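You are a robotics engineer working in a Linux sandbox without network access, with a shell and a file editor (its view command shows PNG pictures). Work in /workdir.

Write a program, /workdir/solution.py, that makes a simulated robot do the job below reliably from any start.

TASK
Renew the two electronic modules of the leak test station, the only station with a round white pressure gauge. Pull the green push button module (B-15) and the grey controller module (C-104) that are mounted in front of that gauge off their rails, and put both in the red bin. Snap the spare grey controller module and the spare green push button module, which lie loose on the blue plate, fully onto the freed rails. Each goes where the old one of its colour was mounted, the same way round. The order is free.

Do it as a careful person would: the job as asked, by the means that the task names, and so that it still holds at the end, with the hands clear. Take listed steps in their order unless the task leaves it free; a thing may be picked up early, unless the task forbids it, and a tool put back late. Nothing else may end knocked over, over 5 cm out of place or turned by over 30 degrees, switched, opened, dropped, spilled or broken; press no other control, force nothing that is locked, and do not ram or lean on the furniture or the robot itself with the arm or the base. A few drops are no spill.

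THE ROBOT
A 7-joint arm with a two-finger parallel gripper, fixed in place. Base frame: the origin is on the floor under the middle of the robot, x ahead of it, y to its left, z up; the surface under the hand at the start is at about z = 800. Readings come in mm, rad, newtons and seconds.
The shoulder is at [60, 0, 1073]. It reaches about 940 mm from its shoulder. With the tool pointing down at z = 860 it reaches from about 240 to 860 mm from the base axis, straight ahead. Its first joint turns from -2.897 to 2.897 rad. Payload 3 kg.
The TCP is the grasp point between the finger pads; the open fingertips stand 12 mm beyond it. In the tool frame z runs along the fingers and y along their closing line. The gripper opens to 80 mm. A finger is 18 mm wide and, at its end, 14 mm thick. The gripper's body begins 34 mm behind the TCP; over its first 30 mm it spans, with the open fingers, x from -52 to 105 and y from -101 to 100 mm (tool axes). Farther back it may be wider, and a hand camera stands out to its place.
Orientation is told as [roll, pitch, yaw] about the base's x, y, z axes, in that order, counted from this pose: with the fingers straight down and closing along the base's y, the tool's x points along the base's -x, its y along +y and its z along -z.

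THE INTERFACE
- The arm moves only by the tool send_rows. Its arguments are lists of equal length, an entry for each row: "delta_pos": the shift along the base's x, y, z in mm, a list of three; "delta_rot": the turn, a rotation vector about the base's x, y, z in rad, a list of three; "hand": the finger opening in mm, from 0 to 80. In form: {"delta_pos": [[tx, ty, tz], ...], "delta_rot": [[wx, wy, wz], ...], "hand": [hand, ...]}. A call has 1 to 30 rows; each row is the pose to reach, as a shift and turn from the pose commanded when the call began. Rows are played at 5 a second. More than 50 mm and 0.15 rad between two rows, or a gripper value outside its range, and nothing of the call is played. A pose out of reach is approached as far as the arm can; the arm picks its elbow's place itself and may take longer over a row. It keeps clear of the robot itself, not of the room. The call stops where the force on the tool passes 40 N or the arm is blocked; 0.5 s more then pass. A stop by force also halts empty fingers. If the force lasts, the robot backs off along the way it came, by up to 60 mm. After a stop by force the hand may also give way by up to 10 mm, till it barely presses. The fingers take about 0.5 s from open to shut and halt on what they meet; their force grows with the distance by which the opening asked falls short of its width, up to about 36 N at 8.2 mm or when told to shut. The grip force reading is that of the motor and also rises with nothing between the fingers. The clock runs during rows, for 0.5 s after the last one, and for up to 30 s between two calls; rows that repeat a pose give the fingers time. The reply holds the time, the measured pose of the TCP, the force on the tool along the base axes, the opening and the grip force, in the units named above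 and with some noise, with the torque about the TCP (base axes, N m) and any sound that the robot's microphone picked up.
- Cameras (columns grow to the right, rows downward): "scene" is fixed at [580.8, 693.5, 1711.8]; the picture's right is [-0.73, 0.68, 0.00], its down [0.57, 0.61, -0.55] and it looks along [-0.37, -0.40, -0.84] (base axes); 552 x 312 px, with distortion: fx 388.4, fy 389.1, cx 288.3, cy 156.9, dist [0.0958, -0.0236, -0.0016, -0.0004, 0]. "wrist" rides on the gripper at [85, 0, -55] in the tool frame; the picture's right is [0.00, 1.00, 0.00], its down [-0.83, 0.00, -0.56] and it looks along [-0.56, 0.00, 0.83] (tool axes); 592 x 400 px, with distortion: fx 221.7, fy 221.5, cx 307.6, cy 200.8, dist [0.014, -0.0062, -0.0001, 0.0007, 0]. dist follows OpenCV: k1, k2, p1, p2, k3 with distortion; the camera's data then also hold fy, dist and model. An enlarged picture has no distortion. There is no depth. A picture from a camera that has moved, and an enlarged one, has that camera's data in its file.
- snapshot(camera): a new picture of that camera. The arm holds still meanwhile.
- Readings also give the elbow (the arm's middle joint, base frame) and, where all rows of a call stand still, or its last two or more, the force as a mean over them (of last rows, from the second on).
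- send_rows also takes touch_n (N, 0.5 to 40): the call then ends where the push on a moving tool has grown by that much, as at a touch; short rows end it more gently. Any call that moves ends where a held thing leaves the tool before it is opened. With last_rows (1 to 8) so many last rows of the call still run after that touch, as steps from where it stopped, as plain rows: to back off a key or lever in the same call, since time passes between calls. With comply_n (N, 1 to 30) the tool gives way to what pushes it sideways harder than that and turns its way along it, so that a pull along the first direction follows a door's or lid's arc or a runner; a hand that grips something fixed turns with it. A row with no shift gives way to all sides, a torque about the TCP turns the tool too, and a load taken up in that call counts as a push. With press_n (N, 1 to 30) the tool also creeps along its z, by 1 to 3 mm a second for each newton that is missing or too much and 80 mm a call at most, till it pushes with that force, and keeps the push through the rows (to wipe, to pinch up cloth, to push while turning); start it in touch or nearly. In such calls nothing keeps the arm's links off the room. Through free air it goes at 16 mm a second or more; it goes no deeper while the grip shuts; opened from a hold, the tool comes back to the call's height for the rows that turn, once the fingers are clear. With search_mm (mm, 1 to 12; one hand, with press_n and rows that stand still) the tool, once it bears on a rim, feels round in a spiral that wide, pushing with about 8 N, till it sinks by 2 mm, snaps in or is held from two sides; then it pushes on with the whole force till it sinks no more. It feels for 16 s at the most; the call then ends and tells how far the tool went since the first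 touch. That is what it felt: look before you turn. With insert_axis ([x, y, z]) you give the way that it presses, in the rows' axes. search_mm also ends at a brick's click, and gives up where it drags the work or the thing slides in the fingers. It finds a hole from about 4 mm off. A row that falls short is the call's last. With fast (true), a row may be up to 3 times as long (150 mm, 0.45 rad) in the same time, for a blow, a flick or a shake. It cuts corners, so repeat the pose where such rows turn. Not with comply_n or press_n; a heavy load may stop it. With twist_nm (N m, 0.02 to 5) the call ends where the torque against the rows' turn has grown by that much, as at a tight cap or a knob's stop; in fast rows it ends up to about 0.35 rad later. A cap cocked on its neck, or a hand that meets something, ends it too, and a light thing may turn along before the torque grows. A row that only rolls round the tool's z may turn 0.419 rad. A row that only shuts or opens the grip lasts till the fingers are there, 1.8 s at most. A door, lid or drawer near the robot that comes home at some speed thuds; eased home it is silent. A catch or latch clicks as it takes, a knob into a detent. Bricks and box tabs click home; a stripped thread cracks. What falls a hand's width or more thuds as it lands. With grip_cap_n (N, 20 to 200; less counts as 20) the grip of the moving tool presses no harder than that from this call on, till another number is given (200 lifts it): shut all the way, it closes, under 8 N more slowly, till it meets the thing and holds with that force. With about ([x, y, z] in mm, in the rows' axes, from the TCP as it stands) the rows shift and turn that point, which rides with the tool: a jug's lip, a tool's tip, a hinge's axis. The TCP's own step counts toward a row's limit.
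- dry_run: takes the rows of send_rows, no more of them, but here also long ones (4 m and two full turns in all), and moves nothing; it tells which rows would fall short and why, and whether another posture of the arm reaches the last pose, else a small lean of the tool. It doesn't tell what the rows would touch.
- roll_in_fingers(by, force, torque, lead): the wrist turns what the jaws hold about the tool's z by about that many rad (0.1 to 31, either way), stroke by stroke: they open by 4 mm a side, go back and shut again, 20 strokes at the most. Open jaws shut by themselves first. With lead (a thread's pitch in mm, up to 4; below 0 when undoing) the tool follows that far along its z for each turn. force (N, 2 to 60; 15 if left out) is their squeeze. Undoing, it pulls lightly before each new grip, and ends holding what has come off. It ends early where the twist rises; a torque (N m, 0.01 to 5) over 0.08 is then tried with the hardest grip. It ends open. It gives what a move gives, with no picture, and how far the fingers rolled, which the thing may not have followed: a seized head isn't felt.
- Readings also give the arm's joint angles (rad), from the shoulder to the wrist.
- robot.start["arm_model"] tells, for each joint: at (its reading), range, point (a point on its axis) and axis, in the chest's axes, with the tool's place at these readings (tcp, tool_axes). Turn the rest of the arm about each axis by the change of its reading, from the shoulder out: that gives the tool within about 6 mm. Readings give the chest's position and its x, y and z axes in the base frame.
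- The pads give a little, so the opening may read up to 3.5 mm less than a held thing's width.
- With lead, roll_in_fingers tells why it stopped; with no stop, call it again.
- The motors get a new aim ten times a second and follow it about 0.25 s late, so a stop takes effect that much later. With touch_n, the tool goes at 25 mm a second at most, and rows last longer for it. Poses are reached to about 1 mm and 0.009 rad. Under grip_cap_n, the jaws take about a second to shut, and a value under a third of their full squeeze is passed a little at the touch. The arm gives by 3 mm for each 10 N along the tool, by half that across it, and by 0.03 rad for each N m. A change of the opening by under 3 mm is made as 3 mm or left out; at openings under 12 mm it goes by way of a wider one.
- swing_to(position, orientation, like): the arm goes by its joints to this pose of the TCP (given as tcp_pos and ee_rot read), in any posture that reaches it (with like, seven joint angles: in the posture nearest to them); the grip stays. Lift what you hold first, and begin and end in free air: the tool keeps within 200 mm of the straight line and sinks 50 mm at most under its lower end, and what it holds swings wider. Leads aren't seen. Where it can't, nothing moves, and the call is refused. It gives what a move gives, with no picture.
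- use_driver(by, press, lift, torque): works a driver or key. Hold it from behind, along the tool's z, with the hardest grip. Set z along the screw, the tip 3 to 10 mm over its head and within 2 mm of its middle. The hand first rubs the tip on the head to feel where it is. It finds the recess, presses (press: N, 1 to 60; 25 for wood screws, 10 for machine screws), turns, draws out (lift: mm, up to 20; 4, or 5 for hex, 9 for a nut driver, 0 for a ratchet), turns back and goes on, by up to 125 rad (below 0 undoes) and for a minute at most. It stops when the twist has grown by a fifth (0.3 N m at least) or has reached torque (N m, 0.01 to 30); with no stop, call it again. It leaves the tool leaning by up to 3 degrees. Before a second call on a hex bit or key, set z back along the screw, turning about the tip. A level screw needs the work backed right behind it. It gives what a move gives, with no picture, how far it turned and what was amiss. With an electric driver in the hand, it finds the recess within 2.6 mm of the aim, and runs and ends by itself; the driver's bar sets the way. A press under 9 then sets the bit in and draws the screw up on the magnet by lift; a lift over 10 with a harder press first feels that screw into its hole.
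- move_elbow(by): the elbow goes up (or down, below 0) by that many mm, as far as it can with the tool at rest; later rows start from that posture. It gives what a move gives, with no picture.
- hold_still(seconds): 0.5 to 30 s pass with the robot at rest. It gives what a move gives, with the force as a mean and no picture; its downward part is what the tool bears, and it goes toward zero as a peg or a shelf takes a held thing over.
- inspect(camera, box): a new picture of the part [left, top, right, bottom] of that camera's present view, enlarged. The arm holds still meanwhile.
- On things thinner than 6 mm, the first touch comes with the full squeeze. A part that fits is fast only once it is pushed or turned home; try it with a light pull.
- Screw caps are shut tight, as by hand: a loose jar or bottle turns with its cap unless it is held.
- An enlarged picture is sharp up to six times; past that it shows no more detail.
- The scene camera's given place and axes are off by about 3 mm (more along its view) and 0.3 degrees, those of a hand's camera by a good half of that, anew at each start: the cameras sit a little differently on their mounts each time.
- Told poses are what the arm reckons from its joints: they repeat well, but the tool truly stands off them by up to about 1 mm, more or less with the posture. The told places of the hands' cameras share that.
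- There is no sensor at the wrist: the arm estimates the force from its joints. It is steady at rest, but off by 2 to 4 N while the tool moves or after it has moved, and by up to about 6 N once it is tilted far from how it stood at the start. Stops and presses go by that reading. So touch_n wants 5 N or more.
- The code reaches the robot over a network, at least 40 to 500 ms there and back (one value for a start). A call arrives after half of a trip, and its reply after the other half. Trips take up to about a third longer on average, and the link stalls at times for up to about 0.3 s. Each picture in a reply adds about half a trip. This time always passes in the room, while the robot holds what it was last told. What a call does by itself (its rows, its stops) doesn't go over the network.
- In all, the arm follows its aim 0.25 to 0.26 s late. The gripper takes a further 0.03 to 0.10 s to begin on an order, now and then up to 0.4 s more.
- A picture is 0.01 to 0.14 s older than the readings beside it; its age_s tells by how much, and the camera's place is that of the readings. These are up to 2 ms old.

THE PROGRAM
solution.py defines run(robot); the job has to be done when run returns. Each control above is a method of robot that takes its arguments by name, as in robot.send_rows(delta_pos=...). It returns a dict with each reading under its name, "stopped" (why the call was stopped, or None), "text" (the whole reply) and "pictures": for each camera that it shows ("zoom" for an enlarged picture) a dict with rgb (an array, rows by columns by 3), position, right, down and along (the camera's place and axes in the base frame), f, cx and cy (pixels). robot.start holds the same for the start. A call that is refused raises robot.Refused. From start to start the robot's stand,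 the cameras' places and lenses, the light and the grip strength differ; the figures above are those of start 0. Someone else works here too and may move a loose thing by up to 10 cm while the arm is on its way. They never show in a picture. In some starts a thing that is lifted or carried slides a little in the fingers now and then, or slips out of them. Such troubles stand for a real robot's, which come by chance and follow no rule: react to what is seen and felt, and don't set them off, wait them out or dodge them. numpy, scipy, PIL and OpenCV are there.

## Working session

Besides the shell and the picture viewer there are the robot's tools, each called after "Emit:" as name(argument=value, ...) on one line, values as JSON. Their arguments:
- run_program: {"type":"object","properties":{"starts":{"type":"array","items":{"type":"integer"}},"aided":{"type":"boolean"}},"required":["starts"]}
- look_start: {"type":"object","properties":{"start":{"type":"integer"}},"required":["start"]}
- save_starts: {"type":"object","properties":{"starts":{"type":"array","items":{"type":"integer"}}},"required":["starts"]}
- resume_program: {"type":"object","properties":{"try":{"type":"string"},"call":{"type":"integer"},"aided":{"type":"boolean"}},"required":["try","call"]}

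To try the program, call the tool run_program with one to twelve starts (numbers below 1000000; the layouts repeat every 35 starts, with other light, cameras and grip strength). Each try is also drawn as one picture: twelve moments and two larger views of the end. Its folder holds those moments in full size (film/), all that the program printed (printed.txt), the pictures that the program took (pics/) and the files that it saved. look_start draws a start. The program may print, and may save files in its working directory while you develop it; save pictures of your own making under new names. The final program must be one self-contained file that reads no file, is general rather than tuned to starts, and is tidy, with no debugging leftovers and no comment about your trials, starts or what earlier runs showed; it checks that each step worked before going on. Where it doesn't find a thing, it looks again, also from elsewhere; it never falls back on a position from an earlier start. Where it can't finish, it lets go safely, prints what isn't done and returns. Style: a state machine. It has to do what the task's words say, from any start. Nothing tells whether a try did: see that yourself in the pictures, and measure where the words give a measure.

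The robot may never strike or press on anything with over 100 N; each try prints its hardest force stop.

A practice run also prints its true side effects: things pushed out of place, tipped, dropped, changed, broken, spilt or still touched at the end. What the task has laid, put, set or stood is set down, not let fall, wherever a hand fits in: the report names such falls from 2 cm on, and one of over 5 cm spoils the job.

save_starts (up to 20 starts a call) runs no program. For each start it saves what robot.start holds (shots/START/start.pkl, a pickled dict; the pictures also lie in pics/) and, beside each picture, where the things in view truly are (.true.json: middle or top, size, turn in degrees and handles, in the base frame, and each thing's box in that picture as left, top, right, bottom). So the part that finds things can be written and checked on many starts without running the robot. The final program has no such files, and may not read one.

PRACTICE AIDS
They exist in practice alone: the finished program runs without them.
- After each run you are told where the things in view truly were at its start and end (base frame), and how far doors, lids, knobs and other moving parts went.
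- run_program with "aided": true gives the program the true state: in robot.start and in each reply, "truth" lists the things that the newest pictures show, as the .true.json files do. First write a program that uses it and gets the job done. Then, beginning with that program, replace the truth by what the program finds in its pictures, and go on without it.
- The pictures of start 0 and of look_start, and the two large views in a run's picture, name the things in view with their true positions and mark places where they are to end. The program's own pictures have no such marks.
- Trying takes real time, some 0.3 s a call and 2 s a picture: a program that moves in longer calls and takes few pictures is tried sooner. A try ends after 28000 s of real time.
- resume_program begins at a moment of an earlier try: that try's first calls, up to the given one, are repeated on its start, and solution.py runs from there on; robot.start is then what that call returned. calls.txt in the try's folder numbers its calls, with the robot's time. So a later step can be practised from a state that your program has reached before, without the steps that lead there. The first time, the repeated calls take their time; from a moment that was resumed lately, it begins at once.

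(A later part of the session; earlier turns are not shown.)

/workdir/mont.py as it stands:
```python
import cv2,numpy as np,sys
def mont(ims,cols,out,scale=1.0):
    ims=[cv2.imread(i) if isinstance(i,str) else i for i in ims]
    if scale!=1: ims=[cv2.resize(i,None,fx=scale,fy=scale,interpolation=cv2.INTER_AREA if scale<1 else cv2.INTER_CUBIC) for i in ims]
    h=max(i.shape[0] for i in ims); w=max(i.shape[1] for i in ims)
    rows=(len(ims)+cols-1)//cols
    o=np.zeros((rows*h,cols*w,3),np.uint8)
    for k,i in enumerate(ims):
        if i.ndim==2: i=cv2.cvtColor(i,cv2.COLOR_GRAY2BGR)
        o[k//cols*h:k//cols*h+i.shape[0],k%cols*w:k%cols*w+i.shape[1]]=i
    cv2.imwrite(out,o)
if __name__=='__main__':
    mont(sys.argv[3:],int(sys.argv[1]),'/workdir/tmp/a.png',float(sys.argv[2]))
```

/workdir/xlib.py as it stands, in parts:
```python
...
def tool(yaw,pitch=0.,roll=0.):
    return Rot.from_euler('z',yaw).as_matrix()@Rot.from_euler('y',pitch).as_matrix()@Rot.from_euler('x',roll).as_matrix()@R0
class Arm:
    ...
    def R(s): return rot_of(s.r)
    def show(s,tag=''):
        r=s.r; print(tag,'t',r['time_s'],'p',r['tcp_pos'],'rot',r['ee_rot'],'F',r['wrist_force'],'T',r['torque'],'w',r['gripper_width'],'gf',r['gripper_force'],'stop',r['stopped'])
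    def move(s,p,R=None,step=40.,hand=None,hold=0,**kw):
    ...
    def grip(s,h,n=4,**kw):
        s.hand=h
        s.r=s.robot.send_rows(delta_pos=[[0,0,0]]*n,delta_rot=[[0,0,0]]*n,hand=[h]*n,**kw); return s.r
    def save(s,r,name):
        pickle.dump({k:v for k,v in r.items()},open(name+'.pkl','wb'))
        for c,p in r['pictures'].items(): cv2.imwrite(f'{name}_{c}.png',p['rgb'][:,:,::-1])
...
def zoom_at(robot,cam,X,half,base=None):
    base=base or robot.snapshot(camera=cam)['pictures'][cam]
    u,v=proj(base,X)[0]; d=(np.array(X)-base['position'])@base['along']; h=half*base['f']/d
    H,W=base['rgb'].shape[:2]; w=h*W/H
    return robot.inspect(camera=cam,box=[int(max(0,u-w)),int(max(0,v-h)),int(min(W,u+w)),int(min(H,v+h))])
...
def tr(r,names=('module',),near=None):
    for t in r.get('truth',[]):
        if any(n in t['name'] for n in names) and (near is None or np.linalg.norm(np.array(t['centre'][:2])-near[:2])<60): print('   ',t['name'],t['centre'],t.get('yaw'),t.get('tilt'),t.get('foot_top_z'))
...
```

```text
truly, at the end (base frame, mm): push button module middle [320.0, 264.0, 829.0], turned -135.0 degrees; reject bin middle [357.0, 244.0, 862.0], turned -135.0 degrees; leak test controller rail middle [263.0, 688.0, 878.0], turned -45.0 degrees; controller module middle [393.0, 202.0, 845.0], turned -135.0 degrees; spare run switch middle [268.0, 673.0, 963.0], turned to 0.0 degrees (shut 0.0, open 70.0); controller module middle [258.0, 685.0, 917.0], turned -45.0 degrees; leak test data plug middle [198.0, 690.0, 917.0], turned -45.0 degrees; spare start button middle [318.0, 647.0, 919.0], slid to -0.0 (shut 0.0, open 3.0); spare stop button middle [335.0, 631.0, 919.0], slid to -0.0 (shut 0.0, open 3.0); push button module middle [341.0, 637.0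, 901.0], turned -45.0 degrees; pressure knob middle [411.0, 841.0, 1080.0], turned to 225.0 degrees (shut 0.0, open 270.0); valve lead middle [427.0, 722.0, 939.0]; leak test data cable middle [180.0, 653.0, 847.0]; switch lead middle [517.0, 736.0, 993.0]; gauging data plug middle [443.0, 502.0, 917.0], turned -45.0 degrees; gauging data cable middle [383.0, 460.0, 855.0]
truly, parts that move: spare run switch turns from 0 (shut) to 70 (open) degrees: 0 at the start, 0 to 0 on the way, 0 at the end; spare start button slides from 0 (shut) to 3 (open) mm: -0 at the start, -0 to -0 on the way, -0 at the end; leak test run switch turns from 0 (shut) to 70 (open) degrees: 70 at the start, 70 to 70 on the way, 70 at the end; spare stop button slides from 0 (shut) to 3 (open) mm: -0 at the start, -0 to -0 on the way, -0 at the end; leak test start button slides from 0 (shut) to 3 (open) mm: -0 at the start, -0 to -0 on the way, -0 at the end; leak test stop button slides from 0 (shut) to 3 (open) mm: -0 at the start, -0 to -0 on the way, -0 at the end; gauging run switch turns from 0 (shut) to 70 (open) degrees: 70 at the start, 70 to 70 on the way, 70 at the end; pressure knob turns from 0 (shut) to 270 (open) degrees: 225 at the start, 225 to 225 on the way, 225 at the end
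None
    push button module [341.0, 636.0, 910.0] -45.0 0 [885.0, 935.0]
over rail t 51.5 p [346.9, 630.0, 908.7] rot [0.002, -0.003, 2.358] F [-0.2, -0.9, -0.6] T [0.06, 0.01, -0.13] w 70.8 gf 30.3 stop None
  peck 0 0 [0.1 0.3 3.6] [-0.   0.1  2.1] [0.1, -3.0, 14.3]
   ! [347. 631. 891.] 64.4 [346.8, 631.0, 899.1] 70.8 None ['heard: snap']
  peck 1 0 [0.3 0.6 2.3] [ 0.1  1.1 -0.6] [0.8, -9.7, 19.7]
    push button module [341.0, 637.0, 901.0] -45.0 0 [876.0, 926.0]
B done True
C grip t 79.3 p [261.1, 685.9, 941.4] rot [0.0, 0.005, 2.352] F [0.3, -0.2, 0.2] T [0.12, -0.17, -0.04] w 64.0 gf 29.7 stop None
   ! [261. 686. 956.] 81.9 [261.2, 685.5, 956.1] 64.0 None ['heard: pop']
lifted t 83.3 p [260.5, 685.8, 1017.0] rot [-0.002, 0.002, 2.36] F [-0.9, -0.4, -2.9] T [0.22, 0.06, -0.01] w 64.0 gf 29.9 stop None
    controller module [118.0, 542.0, 992.0] -45.0 1 [951.0, 1034.0]
    controller module [118.0, 514.0, 841.0] -45.0 0 [800.0, 881.0]
carried t 85.1 p [120.4, 543.7, 1017.1] rot [0.003, -0.005, 2.349] F [0.5, -0.2, -3.2] T [0.0, 0.13, -0.08] w 64.0 gf 30.2 stop None
bin [357.0, 244.0, 862.0] -135.0
    reject bin [357.0, 244.0, 862.0] -135.0 0 [800.0, 925.0]
    controller module [384.0, 210.0, 1001.0] -135.0 15 [953.0, 1050.0]
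bin touch t 93.7 p [381.9, 212.2, 873.5] rot [-0.265, -0.002, 0.785] F [1.5, 0.0, -0.6] T [0.05, 0.19, -0.16] w 64.0 gf 30.0 stop stopped in row 9: the force on the tool changed by as much as was asked; the commanded pose now lies on the row's line, as far along as the tool got
    controller module [385.0, 210.0, 849.0] -135.0 15 [800.0, 898.0]
    reject bin [357.0, 244.0, 862.0] -135.0 0 [800.0, 925.0]
    controller module [393.0, 202.0, 845.0] -135.0 0 [804.0, 885.0]
spare ([118.0, 514.0, 841.0], -45.0)
    controller module [118.0, 514.0, 841.0] -45.0 0 [800.0, 881.0]
spare grip t 108.2 p [119.9, 515.7, 866.1] rot [0.0, 0.003, 2.355] F [1.3, -0.1, -0.5] T [0.07, 0.1, -0.06] w 64.0 gf 30.3 stop None
    controller module [259.0, 684.0, 925.0] -45.0 0 [884.0, 966.0]
over rail t 117.8 p [261.2, 685.8, 950.1] rot [0.0, 0.005, 2.351] F [1.2, 0.1, -2.1] T [-0.07, 0.13, -0.09] w 64.0 gf 30.1 stop None
  peck 0 0 [0.3 0.8 5.1] [0.1 1.1 3.6] [0.5, -3.9, 13.9]
  peck 1 0 [0.7 1.  3.7] [0.3 1.  3.2] [0.1, -2.3, 14.4]
   ! [262. 686. 934.] 136.8 [261.1, 685.8, 942.7] 64.0 None ['heard: snap']
  peck -1 0 [-0.  -0.6  3.3] [-0.1 -0.1  1.3] [0.4, -4.4, 12.6]
    controller module [258.0, 685.0, 917.0] -45.0 1 [876.0, 959.0]
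C done True

start 10: the program ran to its end; ended at 208 s after 164 calls; force stops 32, the hardest at 58 N; side effects: none; picture: runs/011_start10/film.png
truly, at the start (base frame, mm): leak test button rail middle [695.0, 108.0, 878.0], turned -90.0 degrees; push button module middle [692.0, 108.0, 901.0], turned -90.0 degrees; reject bin middle [425.0, -180.0, 862.0], turned 180.0 degrees; leak test controller rail middle [673.0, 200.0, 878.0], turned -90.0 degrees; controller module middle [667.0, 200.0, 917.0], turned -90.0 degrees; gauging run switch middle [706.0, -121.0, 963.0], turned to 70.0 degrees (shut 0.0, open 70.0); gauging data plug middle [668.0, -58.0, 917.0], turned -90.0 degrees; gauging start button middle [706.0, -171.0, 920.0], slid to -0.0 (shut 0.0, open 3.0); gauging stop button middle [706.0, -194.0, 920.0], slid to -0.0 (shut 0.0, open 3.0); gauging data cable middle [596.0, -45.0, 855.0]; controller module middle [707.0, -106.0, 917.0], turned -90.0 degrees; spare stop button middle [441.0, 40.0, 843.0], slid to -0.0 (shut 0.0, open 3.0); light sensor stand middle [741.0, -298.0, 1021.0], turned -90.0 degrees; push button module middle [714.0, -194.0, 901.0], turned -90.0 degrees; spare start button middle [441.0, 63.0, 843.0], slid to -0.0 (shut 0.0, open 3.0); push button module middle [450.0, 40.0, 825.0], turned -90.0 degrees
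truly, at the end (base frame, mm): push button module middle [692.0, 107.0, 901.0], turned -90.0 degrees; reject bin middle [425.0, -180.0, 862.0], turned 180.0 degrees; controller module middle [420.0, -233.0, 845.0], turned 180.0 degrees; spare run switch middle [666.0, 186.0, 963.0], turned to 0.0 degrees (shut 0.0, open 70.0); spare start button middle [681.0, 137.0, 962.0], slid to -0.0 (shut 0.0, open 3.0); spare stop button middle [681.0, 114.0, 962.0], slid to -0.0 (shut 0.0, open 3.0); controller module middle [667.0, 201.0, 917.0], turned -90.0 degrees; push button module middle [691.0, 114.0, 944.0], turned -90.0 degrees; leak test data plug middle [628.0, 248.0, 917.0], turned -90.0 degrees; valve lead middle [813.0, 109.0, 939.0]; leak test data cable middle [589.0, 234.0, 847.0]; switch lead middle [886.0, 54.0, 993.0]; test ram middle [885.0, 18.0, 1006.0], slid to -0.0 (shut 0.0, open 36.0); gauging data plug middle [668.0, -58.0, 917.0], turned -90.0 degrees; gauging data cable middle [596.0, -45.0, 855.0]; gauging run switch middle [706.0, -121.0, 963.0], turned to 70.0 degrees (shut 0.0, open 70.0)
truly, parts that move: gauging run switch turns from 0 (shut) to 70 (open) degrees: 70 at the start, 70 to 70 on the way, 70 at the end; gauging start button slides from 0 (shut) to 3 (open) mm: -0 at the start, -0 to -0 on the way, -0 at the end; gauging stop button slides from 0 (shut) to 3 (open) mm: -0 at the start, -0 to -0 on the way, -0 at the end; spare stop button slides from 0 (shut) to 3 (open) mm: -0 at the start, -0 to -0 on the way, -0 at the end; spare start button slides from 0 (shut) to 3 (open) mm: -0 at the start, -0 to -0 on the way, -0 at the end; leak test run switch turns from 0 (shut) to 70 (open) degrees: 70 at the start, 70 to 70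 on the way, 70 at the end; spare run switch turns from 0 (shut) to 70 (open) degrees: 0 at the start, 0 to 0 on the way, 0 at the end; leak test stop button slides from 0 (shut) to 3 (open) mm: -0 at the start, -0 to 1.5 on the way, -0 at the end
p); the commanded pose is now the measured one ['heard: click']
   ! [692.  95. 908.] 133.9 [691.8, 106.0, 935.5] 70.8 stopped in row 2: the force on the tool passed its limit at 43 N (the readings are from after the stop); the commanded pose is now the measured one []
  peck -4 0 [-0.4  6.3 35.7] [-0.4  6.4 35.3] [-7.4, -1.8, 20.4]
    push button module [692.0, 107.0, 901.0] -90.0 0 [876.0, 925.0]
    push button module [691.0, 114.0, 944.0] -90.0 4 [916.0, 972.0]
B done False
C grip t 151.5 p [670.3, 200.1, 942.0] rot [0.0, 0.002, 1.573] F [1.3, 0.6, -0.8] T [0.03, -0.09, 0.05] w 63.8 gf 35.8 stop None
   ! [670. 200. 956.] 153.9 [668.9, 200.2, 955.2] 63.8 None ['heard: pop']
lifted t 155.3 p [669.7, 199.8, 1017.5] rot [-0.003, 0.002, 1.573] F [1.2, -0.5, -2.3] T [0.06, 0.1, -0.08] w 63.8 gf 36.5 stop None
    controller module [465.0, 200.0, 992.0] -90.0 1 [950.0, 1033.0]
    controller module [447.0, 180.0, 841.0] -90.0 0 [800.0, 881.0]
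carried t 157.1 p [468.4, 199.8, 1017.4] rot [0.002, -0.002, 1.564] F [1.9, -0.5, -2.9] T [0.02, 0.07, -0.2] w 63.8 gf 36.0 stop None
bin [425.0, -180.0, 862.0] 180.0
    reject bin [425.0, -180.0, 862.0] 180.0 0 [800.0, 925.0]
    controller module [420.0, -224.0, 999.0] -180.0 15 [950.0, 1048.0]
bin touch t 165.4 p [420.1, -220.1, 875.8] rot [-0.261, -0.002, 0.0] F [1.0, -0.4, -0.8] T [0.19, 0.18, 0.01] w 63.8 gf 36.4 stop stopped in row 9: the force on the tool changed by as much as was asked; the commanded pose now lies on the row's line, as far along as the tool got
    controller module [420.0, -223.0, 849.0] -180.0 15 [800.0, 898.0]
      >> ['stops so far: 32, the hardest at 58 N']
    reject bin [425.0, -180.0, 862.0] 180.0 0 [800.0, 925.0]
    controller module [420.0, -233.0, 845.0] 180.0 0 [804.0, 885.0]
spare ([447.0, 180.0, 841.0], -90.0)
    controller module [447.0, 180.0, 841.0] -90.0 0 [800.0, 881.0]
spare grip t 178.9 p [449.7, 179.7, 866.5] rot [0.004, -0.004, 1.57] F [1.4, -0.2, 0.3] T [0.02, 0.16, -0.07] w 63.8 gf 36.1 stop None
    controller module [667.0, 199.0, 925.0] -90.0 1 [884.0, 967.0]
over rail t 189.1 p [670.2, 199.4, 950.7] rot [-0.005, 0.003, 1.573] F [1.1, -0.1, -3.0] T [0.16, -0.02, -0.05] w 63.8 gf 36.0 stop None
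  peck 0 0 [ 0.3 -0.3  4.8] [0.8 0.  2.7] [-4.8, -0.3, 15.7]
   ! [671. 200. 934.] 201.6 [670.7, 201.1, 942.5] 63.8 None ['heard: snap']
  peck 1 0 [0.3 0.3 2.6] [0.4 1.  0.5] [1.0, -5.3, 13.5]
    controller module [667.0, 201.0, 917.0] -90.0 0 [876.0, 958.0]
C done True

start 11: the program ran to its end; ended at 56 s after 46 calls; force stops 1, the hardest at 47 N; side effects: none; picture: runs/011_start11/film.png
truly, at the start (base frame, mm): push button module middle [377.0, 601.0, 901.0], turned -45.0 degrees; reject bin middle [392.0, 209.0, 862.0], turned -135.0 degrees; leak test controller rail middle [298.0, 653.0, 878.0], turned -45.0 degrees; controller module middle [294.0, 649.0, 917.0], turned -45.0 degrees; gauging run switch middle [549.0, 450.0, 963.0], turned to 70.0 degrees (shut 0.0, open 70.0); gauging data plug middle [478.0, 467.0, 917.0], turned -45.0 degrees; controller module middle [539.0, 461.0, 917.0], turned -45.0 degrees; gauging data cable middle [418.0, 425.0, 855.0]; leak test stop button middle [371.0, 595.0, 920.0], slid to -0.0 (shut 0.0, open 3.0); leak test run switch middle [304.0, 638.0, 963.0], turned to 70.0 degrees (shut 0.0, open 70.0); gauging start button middle [585.0, 414.0, 920.0], slid to -0.0 (shut 0.0, open 3.0); leak test start button middle [355.0, 611.0, 920.0], slid to -0.0 (shut 0.0, open 3.0); spare stop button middle [248.0, 376.0, 843.0], slid to -0.0 (shut 0.0, open 3.0); gauging stop button middle [601.0, 398.0, 920.0], slid to -0.0 (shut 0.0, open 3.0); spare start button middle [232.0, 392.0, 843.0], slid to -0.0 (shut 0.0, open 3.0); spare run switch middle [163.0, 467.0, 887.0], turned to 0.0 degrees (shut 0.0, open 70.0)
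truly, at the end (base frame, mm): leak test button rail middle [379.0, 603.0, 878.0], turned -45.0 degrees; push button module middle [355.0, 229.0, 829.0], turned -134.0 degrees; reject bin middle [392.0, 209.0, 862.0], turned -135.0 degrees; controller module middle [294.0, 649.0, 917.0], turned -45.0 degrees; leak test run switch middle [304.0, 638.0, 963.0], turned to 70.0 degrees (shut 0.0, open 70.0); spare stop button middle [354.0, 598.0, 924.0], slid to -0.0 (shut 0.0, open 3.0); spare start button middle [338.0, 615.0, 924.0], slid to -0.0 (shut 0.0, open 3.0); push button module middle [361.0, 605.0, 906.0], turned -45.0 degrees; valve lead middle [462.0, 687.0, 939.0]; leak test data plug middle [233.0, 655.0, 917.0], turned -45.0 degrees; switch lead middle [552.0, 700.0, 993.0]; gauging data plug middle [478.0, 467.0, 917.0], turned -45.0 degrees; pressure knob middle [446.0, 805.0, 1080.0], turned to 225.0 degrees (shut 0.0, open 270.0); gauging run switch middle [549.0, 450.0, 963.0], turned to 70.0 degrees (shut 0.0, open 70.0); controller module middle [539.0, 461.0, 917.0], turned -45.0 degrees; gauging data cable middle [418.0, 425.0, 855.0]
truly, parts that move: gauging run switch turns from 0 (shut) to 70 (open) degrees: 70 at the start, 70 to 70 on the way, 70 at the end; leak test stop button slides from 0 (shut) to 3 (open) mm: -0 at the start, -0 to -0 on the way, -0 at the end; leak test run switch turns from 0 (shut) to 70 (open) degrees: 70 at the start, 70 to 70 on the way, 70 at the end; gauging start button slides from 0 (shut) to 3 (open) mm: -0 at the start, -0 to -0 on the way, -0 at the end; leak test start button slides from 0 (shut) to 3 (open) mm: -0 at the start, -0 to -0 on the way, -0 at the end; spare stop button slides from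 0 (shut) to 3 (open) mm: -0 at the start, -0 to -0 on the way, -0 at the end; gauging stop button slides from 0 (shut) to 3 (open) mm: -0 at the start, -0 to -0 on the way, -0 at the end; spare start button slides from 0 (shut) to 3 (open) mm: -0 at the start, -0 to -0 on the way, -0 at the end
B grip t 13.0 p [382.2, 596.0, 900.8] rot [0.002, 0.002, 2.351] F [-0.3, -0.6, 2.4] T [-0.16, 0.11, 0.14] w 70.8 gf 23.9 stop None
   ! [383. 596. 914.] 15.3 [383.9, 595.7, 914.0] 70.8 None ['heard: pop']
lifted t 16.7 p [382.3, 595.4, 974.4] rot [0.0, -0.004, 2.351] F [2.0, 0.6, -1.5] T [-0.17, 0.11, -0.02] w 70.8 gf 24.3 stop None
    push button module [236.0, 459.0, 975.0] -45.0 0 [950.0, 1001.0]
carried t 18.5 p [241.6, 454.8, 974.8] rot [0.005, -0.003, 2.358] F [1.1, 2.0, -1.3] T [-0.21, 0.1, 0.1] w 70.8 gf 23.7 stop None
bin [392.0, 209.0, 862.0] -135.0
    push button module [356.0, 230.0, 983.0] -135.0 22 [944.0, 1022.0]
    reject bin [392.0, 209.0, 862.0] -135.0 0 [800.0, 925.0]
bin touch t 26.9 p [352.0, 225.4, 843.4] rot [-0.002, 0.386, 0.789] F [1.5, -0.5, 0.9] T [0.12, 0.08, 0.14] w 70.8 gf 23.7 stop stopped in row 9: the force on the tool changed by as much as was asked; the commanded pose now lies on the row's line, as far along as the tool got
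    push button module [356.0, 230.0, 841.0] -134.0 22 [802.0, 880.0]
    push button module [355.0, 229.0, 829.0] -134.0 0 [804.0, 853.0]
    reject bin [392.0, 209.0, 862.0] -135.0 0 [800.0, 925.0]
spare ([254.0, 382.0, 825.0], -45.0)
    push button module [254.0, 382.0, 825.0] -45.0 0 [800.0, 849.0]
spare grip t 42.2 p [259.8, 376.6, 824.0] rot [0.002, 0.003, 2.358] F [2.4, 0.1, 1.7] T [0.02, 0.28, 0.2] w 70.8 gf 23.7 stop None
   ! [382. 596. 910.] 51.8 [383.8, 598.5, 933.3] 44.4 stopped in row 2: the force on the tool passed its limit at 47 N (the readings are from after the stop); the commanded pose is now the measured one []
    push button module [365.0, 608.0, 906.0] -45.0 2 [879.0, 932.0]
over rail t 51.8 p [383.8, 598.5, 933.3] rot [0.0, -0.004, 2.351] F [0.8, -0.5, 3.4] T [-0.07, 0.02, 0.06] w 44.4 gf 24.1 stop stopped in row 2: the force on the tool passed its limit at 47 N (the readings are from after the stop); the commanded pose is now the measured one
LOST

start 12: the program ran to its end; ended at 124 s after 108 calls; force stops 0; side effects: none; picture: runs/011_start12/film.png
truly, at the start (base frame, mm): push button module middle [342.0, 565.0, 901.0], turned -45.0 degrees; reject bin middle [357.0, 173.0, 862.0], turned -135.0 degrees; controller module middle [259.0, 613.0, 917.0], turned -45.0 degrees; leak test run switch middle [269.0, 602.0, 963.0], turned to 70.0 degrees (shut 0.0, open 70.0); spare run switch middle [128.0, 432.0, 887.0], turned to 0.0 degrees (shut 0.0, open 70.0); leak test stop button middle [336.0, 559.0, 920.0], slid to -0.0 (shut 0.0, open 3.0); leak test start button middle [320.0, 576.0, 920.0], slid to -0.0 (shut 0.0, open 3.0); leak test data plug middle [198.0, 619.0, 917.0], turned -45.0 degrees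; spare start button middle [197.0, 356.0, 843.0], slid to -0.0 (shut 0.0, open 3.0); controller module middle [118.0, 443.0, 841.0], turned -45.0 degrees; gauging data plug middle [443.0, 431.0, 917.0], turned -45.0 degrees; spare stop button middle [213.0, 340.0, 843.0], slid to -0.0 (shut 0.0, open 3.0); leak test data cable middle [180.0, 582.0, 847.0]; gauging run switch middle [514.0, 414.0, 963.0], turned to 70.0 degrees (shut 0.0, open 70.0); push button module middle [219.0, 346.0, 825.0], turned -45.0 degrees; gauging data cable middle [383.0, 389.0, 855.0]
truly, at the end (base frame, mm): push button module middle [320.0, 193.0, 829.0], turned -134.0 degrees; reject bin middle [357.0, 173.0, 862.0], turned -135.0 degrees; leak test controller rail middle [263.0, 618.0, 878.0], turned -45.0 degrees; spare run switch middle [268.0, 603.0, 963.0], turned to 0.0 degrees (shut 0.0, open 70.0); controller module middle [258.0, 614.0, 917.0], turned -45.0 degrees; spare start button middle [319.0, 576.0, 921.0], slid to -0.0 (shut 0.0, open 3.0); leak test data plug middle [198.0, 619.0, 917.0], turned -45.0 degrees; spare stop button middle [336.0, 559.0, 920.0], slid to -0.0 (shut 0.0, open 3.0); push button module middle [341.0, 566.0, 902.0], turned -45.0 degrees; pressure knob middle [411.0, 770.0, 1080.0], turned to 225.0 degrees (shut 0.0, open 270.0); valve lead middle [427.0, 652.0, 939.0]; leak test data cable middle [180.0, 582.0, 847.0]; switch lead middle [517.0, 665.0, 993.0]; test ram middle [542.0, 639.0, 1006.0], slid to -0.0 (shut 0.0, open 36.0); index table middle [657.0, 559.0, 997.0], turned to 0.0 degrees (shut 0.0, open 360.0)
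truly, parts that move: leak test run switch turns from 0 (shut) to 70 (open) degrees: 70 at the start, 70 to 70 on the way, 70 at the end; spare run switch turns from 0 (shut) to 70 (open) degrees: 0 at the start, 0 to 0 on the way, 0 at the end; leak test stop button slides from 0 (shut) to 3 (open) mm: -0 at the start, -0 to -0 on the way, -0 at the end; leak test start button slides from 0 (shut) to 3 (open) mm: -0 at the start, -0 to -0 on the way, -0 at the end; spare start button slides from 0 (shut) to 3 (open) mm: -0 at the start, -0 to -0 on the way, -0 at the end; spare stop button slides from 0 (shut) to 3 (open) mm: -0 at the start, -0 to -0 on the way, -0 at the end; gauging run switch turns from 0 (shut) to 70 (open) degrees: 70 at the start, 70 to 70 on the way, 70 at the end; pressure knob turns from 0 (shut) to 270 (open) degrees: 225 at the start, 225 to 225 on the way, 225 at the end
.7 p [224.6, 339.6, 824.1] rot [0.0, 0.007, 2.356] F [1.9, -0.8, -0.6] T [0.23, 0.23, 0.03] w 70.7 gf 31.5 stop None
    push button module [341.0, 565.0, 909.0] -46.0 1 [884.0, 935.0]
over rail t 49.2 p [347.1, 559.2, 908.7] rot [-0.003, -0.007, 2.347] F [-0.6, -0.2, -2.8] T [0.12, 0.01, -0.02] w 70.7 gf 31.0 stop None
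   ! [347. 560. 894.] 55.5 [347.3, 559.5, 900.9] 70.7 None ['heard: snap']
  peck 0 0 [0.1 0.6 5.2] [-0.1  0.4  1.4] [-3.9, -3.7, 13.1]
    push button module [341.0, 566.0, 902.0] -45.0 1 [876.0, 927.0]
B done True
C grip t 69.3 p [260.6, 615.1, 941.9] rot [0.002, 0.007, 2.349] F [-0.5, -1.1, -1.5] T [0.18, -0.18, -0.05] w 63.9 gf 31.5 stop None
   ! [261. 615. 956.] 71.7 [261.1, 614.4, 954.8] 63.9 None ['heard: pop']
lifted t 73.1 p [261.4, 614.5, 1018.1] rot [0.0, -0.002, 2.358] F [0.3, -1.0, -3.3] T [0.07, 0.06, -0.17] w 63.9 gf 31.0 stop None
    controller module [118.0, 472.0, 992.0] -45.0 1 [950.0, 1033.0]
    controller module [118.0, 443.0, 841.0] -45.0 0 [800.0, 881.0]
carried t 75.0 p [119.5, 473.2, 1016.8] rot [0.002, -0.002, 2.358] F [-0.4, -0.4, -3.8] T [0.2, 0.11, -0.11] w 63.9 gf 31.6 stop None
bin [357.0, 173.0, 862.0] -135.0
    reject bin [357.0, 173.0, 862.0] -135.0 0 [800.0, 925.0]
    controller module [384.0, 138.0, 1002.0] -135.0 16 [953.0, 1050.0]
bin touch t 83.5 p [381.9, 141.2, 873.5] rot [-0.264, 0.002, 0.785] F [0.7, -1.6, -3.3] T [0.35, 0.07, 0.04] w 63.9 gf 30.8 stop stopped in row 9: the force on the tool changed by as much as was asked; the commanded pose now lies on the row's line, as far along as the tool got
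    controller module [385.0, 138.0, 849.0] -135.0 16 [800.0, 898.0]
    reject bin [357.0, 173.0, 862.0] -135.0 0 [800.0, 925.0]
    controller module [394.0, 130.0, 845.0] -135.0 0 [804.0, 885.0]
spare ([118.0, 443.0, 841.0], -45.0)
    controller module [118.0, 443.0, 841.0] -45.0 0 [800.0, 881.0]
spare grip t 97.1 p [120.2, 445.0, 866.5] rot [0.0, 0.0, 2.356] F [1.0, -1.2, -1.3] T [0.12, 0.22, -0.01] w 63.9 gf 30.9 stop None
    controller module [258.0, 614.0, 926.0] -45.0 1 [885.0, 967.0]
over rail t 105.4 p [260.6, 615.4, 951.5] rot [0.003, 0.009, 2.347] F [-0.4, -0.2, -2.5] T [-0.01, -0.06, 0.0] w 63.9 gf 30.9 stop None
  peck 0 0 [ 0.5 -0.4  4.7] [ 0.6 -0.2  3.2] [-2.2, -3.7, 14.7]
   ! [260. 616. 934.] 117.7 [260.6, 616.0, 942.7] 63.9 None ['heard: snap']
  peck 1 0 [0.5 0.8 3.3] [0.6 0.6 0.8] [0.0, -3.8, 13.2]
    controller module [258.0, 614.0, 917.0] -45.0 0 [876.0, 958.0]
C done True
```

```bash
cd /workdir
head -14 runs/011_start10/printed.txt | cut -c1-220; cat runs/011_start11/calls.txt | tail -12; python3 - <<'EOF'
import sys; sys.path.insert(0,'/workdir')
from xlib import *; from mont import mont
import glob
ims=[]
for s,tags in ((10,['B_old_held','B_carry']),(11,['B_spare_held','B_mount'])):
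    for t in tags:
        f=[g for g in glob.glob(f'/workdir/runs/011_start{s}/*{t}.pkl')][0]
        r=pickle.load(open(f,'rb')); ims.append(r['pictures']['wrist']['rgb'][:,:,::-1]); print(s,t,r['pose'][0],r['pose'][2]); tr(r,near=r['pose'][0])
mont(ims,4,'/workdir/tmp/a.png',0.8)
EOF
```

```text
B grip t 12.7 p [692.0, 99.7, 900.0] rot [-0.002, -0.003, 1.576] F [3.6, -1.7, 0.1] T [-0.01, 0.02, -0.04] w 70.7 gf 36.1 stop None
   ! [692. 100. 914.] 15.1 [692.0, 100.0, 913.5] 70.7 None ['heard: pop']
   ! [692. 100. 975.] 16.6 [691.5, 100.3, 969.4] 0.0 stopped in row 4: the held thing left the tool; the commanded pose is now the measured one []
lifted t 16.6 p [691.5, 100.3, 969.4] rot [0.002, 0.005, 1.576] F [0.1, -1.0, -0.5] T [0.08, -0.09, -0.22] w 0.0 gf 27.8 stop stopped in row 4: the held thing left the tool; the commanded pose is now the measured one
carried t 18.3 p [491.7, 99.9, 974.8] rot [-0.002, 0.002, 1.575] F [1.7, -1.2, -0.3] T [0.27, 0.0, 0.0] w 0.0 gf 27.3 stop None
bin [425.0, -180.0, 862.0] 180.0
    reject bin [425.0, -180.0, 862.0] 180.0 0 [800.0, 925.0]
bin touch t 26.5 p [408.4, -139.7, 841.9] rot [0.003, 0.384, 0.0] F [0.0, -0.4, 1.7] T [0.37, -0.17, -0.2] w 0.0 gf 28.1 stop stopped in row 9: the force on the tool changed by as much as was asked; the commanded pose no
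    reject bin [425.0, -180.0, 862.0] 180.0 0 [800.0, 925.0]
spare ([450.0, 40.0, 825.0], -90.0)
    push button module [450.0, 40.0, 825.0] -90.0 0 [800.0, 849.0]
spare grip t 41.6 p [450.3, 31.5, 823.6] rot [-0.002, -0.004, 1.574] F [0.4, 1.4, 0.3] T [-0.02, -0.02, -0.08] w 70.7 gf 36.3 stop None
   ! [692. 100. 912.] 49.5 [693.0, 100.2, 938.2] 70.8 stopped in row 6: the force on the tool passed its limit at 47 N (the readings are from after the stop); the commanded pose is now the measured one ['heard: snap']
   ! [692. 100. 909.] 50.5 [693.0, 100.3, 938.2] 70.8 stopped in row 2: the force on the tool passed its limit at 43 N (the readings are from after the stop); the commanded pose is now the measured one ['heard: thud']
35 43.6 s send_rows
36 43.7 s snapshot
37 43.9 s inspect
38 46.0 s send_rows
39 47.4 s send_rows
40 49.1 s send_rows
41 50.9 s send_rows
42 51.8 s send_rows
43 51.9 s snapshot
44 52.1 s inspect
45 54.6 s send_rows
46 55.8 s send_rows
10 B_old_held [692.   99.7 900. ] 70.7
    push button module [691.0, 108.0, 901.0] -90.0 0 [876.0, 926.0]
10 B_carry [491.7  99.9 974.8] 0.0
11 B_spare_held [260.  376.3 854.7] 70.8
    push button module [240.0, 386.0, 827.0] -45.0 2 [801.0, 854.0]
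11 B_mount [383.8 598.5 933.3] 44.4
    push button module [365.0, 608.0, 906.0] -45.0 2 [879.0, 932.0]
```

View /workdir/tmp/a.png

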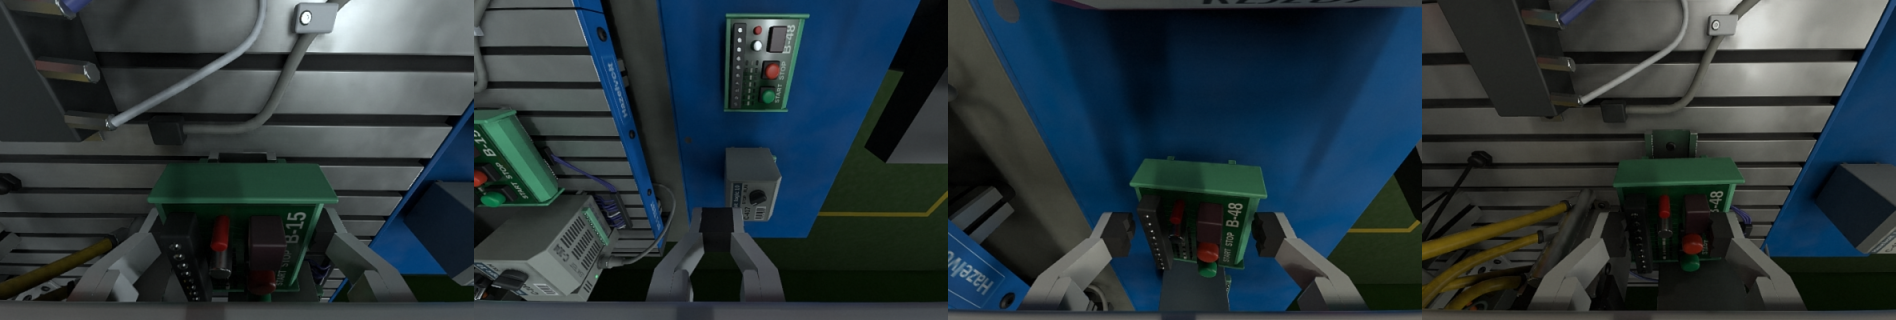

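```bash
cd /workdir
cat > solution.py <<'EOF'
import sys; sys.path.insert(0,'/workdir')
from xlib import *
def run(robot):
    a=Arm(robot); sc=robot.start['pictures']['scene']; R=tool(np.pi/2)
    for k,g,gz,w in (('B',np.array([450,40,824.]),24,60),('C',np.array([449.5,180,866.]),66,53)):
        a.move(g*[1,1,0]+[0,0,1050],R,hold=1); a.move(g+[0,0,30],R,hold=1); a.move(g,R,step=6,hold=1); a.grip(w,5); a.show()
        a.move(g*[1,1,0]+[0,0,1050],R)
        P=np.array([600,0,1250.]); a.move([500,0,1250],R)
        for n,(yaw,tilt) in enumerate([(90,-125),(0,-125),(90,-50),(0,-50),(-80,-50),(170,-50)]):
            Rr=Rot.from_euler('y',np.radians(tilt)).as_matrix()@tool(np.radians(yaw))
            if n==5: a.move(P,Rot.from_euler('y',np.radians(tilt)).as_matrix()@tool(np.radians(45)))
            a.move(P,Rr,hold=2)
            r=zoom_at(robot,'scene',a.p+a.R[:,2]*(gz-30),60,sc); r['pose']=(a.p,a.R); a.save(r,f'{k}{n}')
        a.move([500,0,1250],R); a.move(g*[1,1,0]+[0,0,1050],R); a.move(g+[0,0,20],R); a.move(g,R,step=4,touch_n=6); a.grip(80); a.move(g*[1,1,0]+[0,0,1050],R)
EOF
```

```text
(no output)
```

Emit:
run_program(starts=[2], aided=true)

```text
start 2: the program ran to its end; ended at 103 s after 50 calls; force stops 0; side effects: none; picture: runs/012_start2/film.png
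truly, at the start (base frame, mm): push button module middle [692.0, 108.0, 901.0], turned -90.0 degrees; reject bin middle [425.0, -180.0, 862.0], turned 180.0 degrees; leak test controller rail middle [673.0, 200.0, 878.0], turned -90.0 degrees; controller module middle [667.0, 200.0, 917.0], turned -90.0 degrees; spare run switch middle [446.0, 165.0, 887.0], turned to 0.0 degrees (shut 0.0, open 70.0); controller module middle [447.0, 180.0, 841.0], turned -90.0 degrees; spare start button middle [441.0, 63.0, 843.0], slid to -0.0 (shut 0.0, open 3.0); spare stop button middle [441.0, 40.0, 843.0], slid to -0.0 (shut 0.0, open 3.0); leak test data plug middle [628.0, 248.0, 917.0], turned -90.0 degrees; leak test run switch middle [666.0, 185.0, 963.0], turned to 70.0 degrees (shut 0.0, open 70.0); push button module middle [450.0, 40.0, 825.0], turned -90.0 degrees; leak test data cable middle [589.0, 234.0, 847.0]; leak test start button middle [683.0, 131.0, 920.0], slid to -0.0 (shut 0.0, open 3.0); leak test stop button middle [683.0, 108.0, 920.0], slid to -0.0 (shut 0.0, open 3.0)
truly, at the end (base frame, mm): push button module middle [692.0, 108.0, 901.0], turned -90.0 degrees; reject bin middle [425.0, -180.0, 862.0], turned 180.0 degrees; leak test controller rail middle [673.0, 200.0, 878.0], turned -90.0 degrees; controller module middle [667.0, 200.0, 917.0], turned -90.0 degrees; spare run switch middle [445.0, 165.0, 887.0], turned to 0.0 degrees (shut 0.0, open 70.0); controller module middle [446.0, 180.0, 841.0], turned -90.0 degrees; leak test data plug middle [628.0, 248.0, 917.0], turned -90.0 degrees; leak test run switch middle [666.0, 185.0, 963.0], turned to 70.0 degrees (shut 0.0, open 70.0); spare start button middle [442.0, 63.0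, 843.0], slid to -0.0 (shut 0.0, open 3.0); spare stop button middle [442.0, 40.0, 843.0], slid to -0.0 (shut 0.0, open 3.0); leak test data cable middle [589.0, 234.0, 847.0]; push button module middle [450.0, 40.0, 825.0], turned -90.0 degrees; leak test start button middle [683.0, 131.0, 920.0], slid to -0.0 (shut 0.0, open 3.0); leak test stop button middle [683.0, 108.0, 920.0], slid to -0.0 (shut 0.0, open 3.0); gauging data cable middle [596.0, -45.0, 855.0]; gauging data plug middle [668.0, -58.0, 917.0], turned -90.0 degrees
truly, parts that move: spare run switch turns from 0 (shut) to 70 (open) degrees: 0 at the start, 0 to 0 on the way, 0 at the end; spare start button slides from 0 (shut) to 3 (open) mm: -0 at the start, -0 to -0 on the way, -0 at the end; spare stop button slides from 0 (shut) to 3 (open) mm: -0 at the start, -0 to -0 on the way, -0 at the end; leak test run switch turns from 0 (shut) to 70 (open) degrees: 70 at the start, 70 to 70 on the way, 70 at the end; leak test start button slides from 0 (shut) to 3 (open) mm: -0 at the start, -0 to -0 on the way, -0 at the end; leak test stop button slides from 0 (shut) to 3 (open) mm: -0 at the start, -0 to -0 on the way, -0 at the end; gauging run switch turns from 0 (shut) to 70 (open) degrees: 70 at the start, 70 to 70 on the way, 70 at the end; gauging start button slides from 0 (shut) to 3 (open) mm: -0 at the start, -0 to -0 on the way, -0 at the end
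 t 9.4 p [449.7, 39.3, 823.8] rot [0.003, 0.002, 1.569] F [0.0, 1.1, 1.3] T [0.21, 0.05, 0.13] w 70.8 gf 30.8 stop None
 t 59.7 p [449.2, 180.2, 865.7] rot [-0.004, 0.005, 1.571] F [0.0, 0.9, 1.2] T [0.2, -0.15, 0.02] w 63.8 gf 31.0 stop None
```

```bash
cd /workdir/runs/012_start2; python3 - <<'EOF'
import sys; sys.path.insert(0,'/workdir')
from mont import mont
import cv2
mont([cv2.convertScaleAbs(cv2.imread(f'{k}{n}_zoom.png')[:,100:450],alpha=1.5) for k in 'BC' for n in range(6)],6,'/workdir/tmp/a.png',0.95)
EOF
```

```text
(no output)
```

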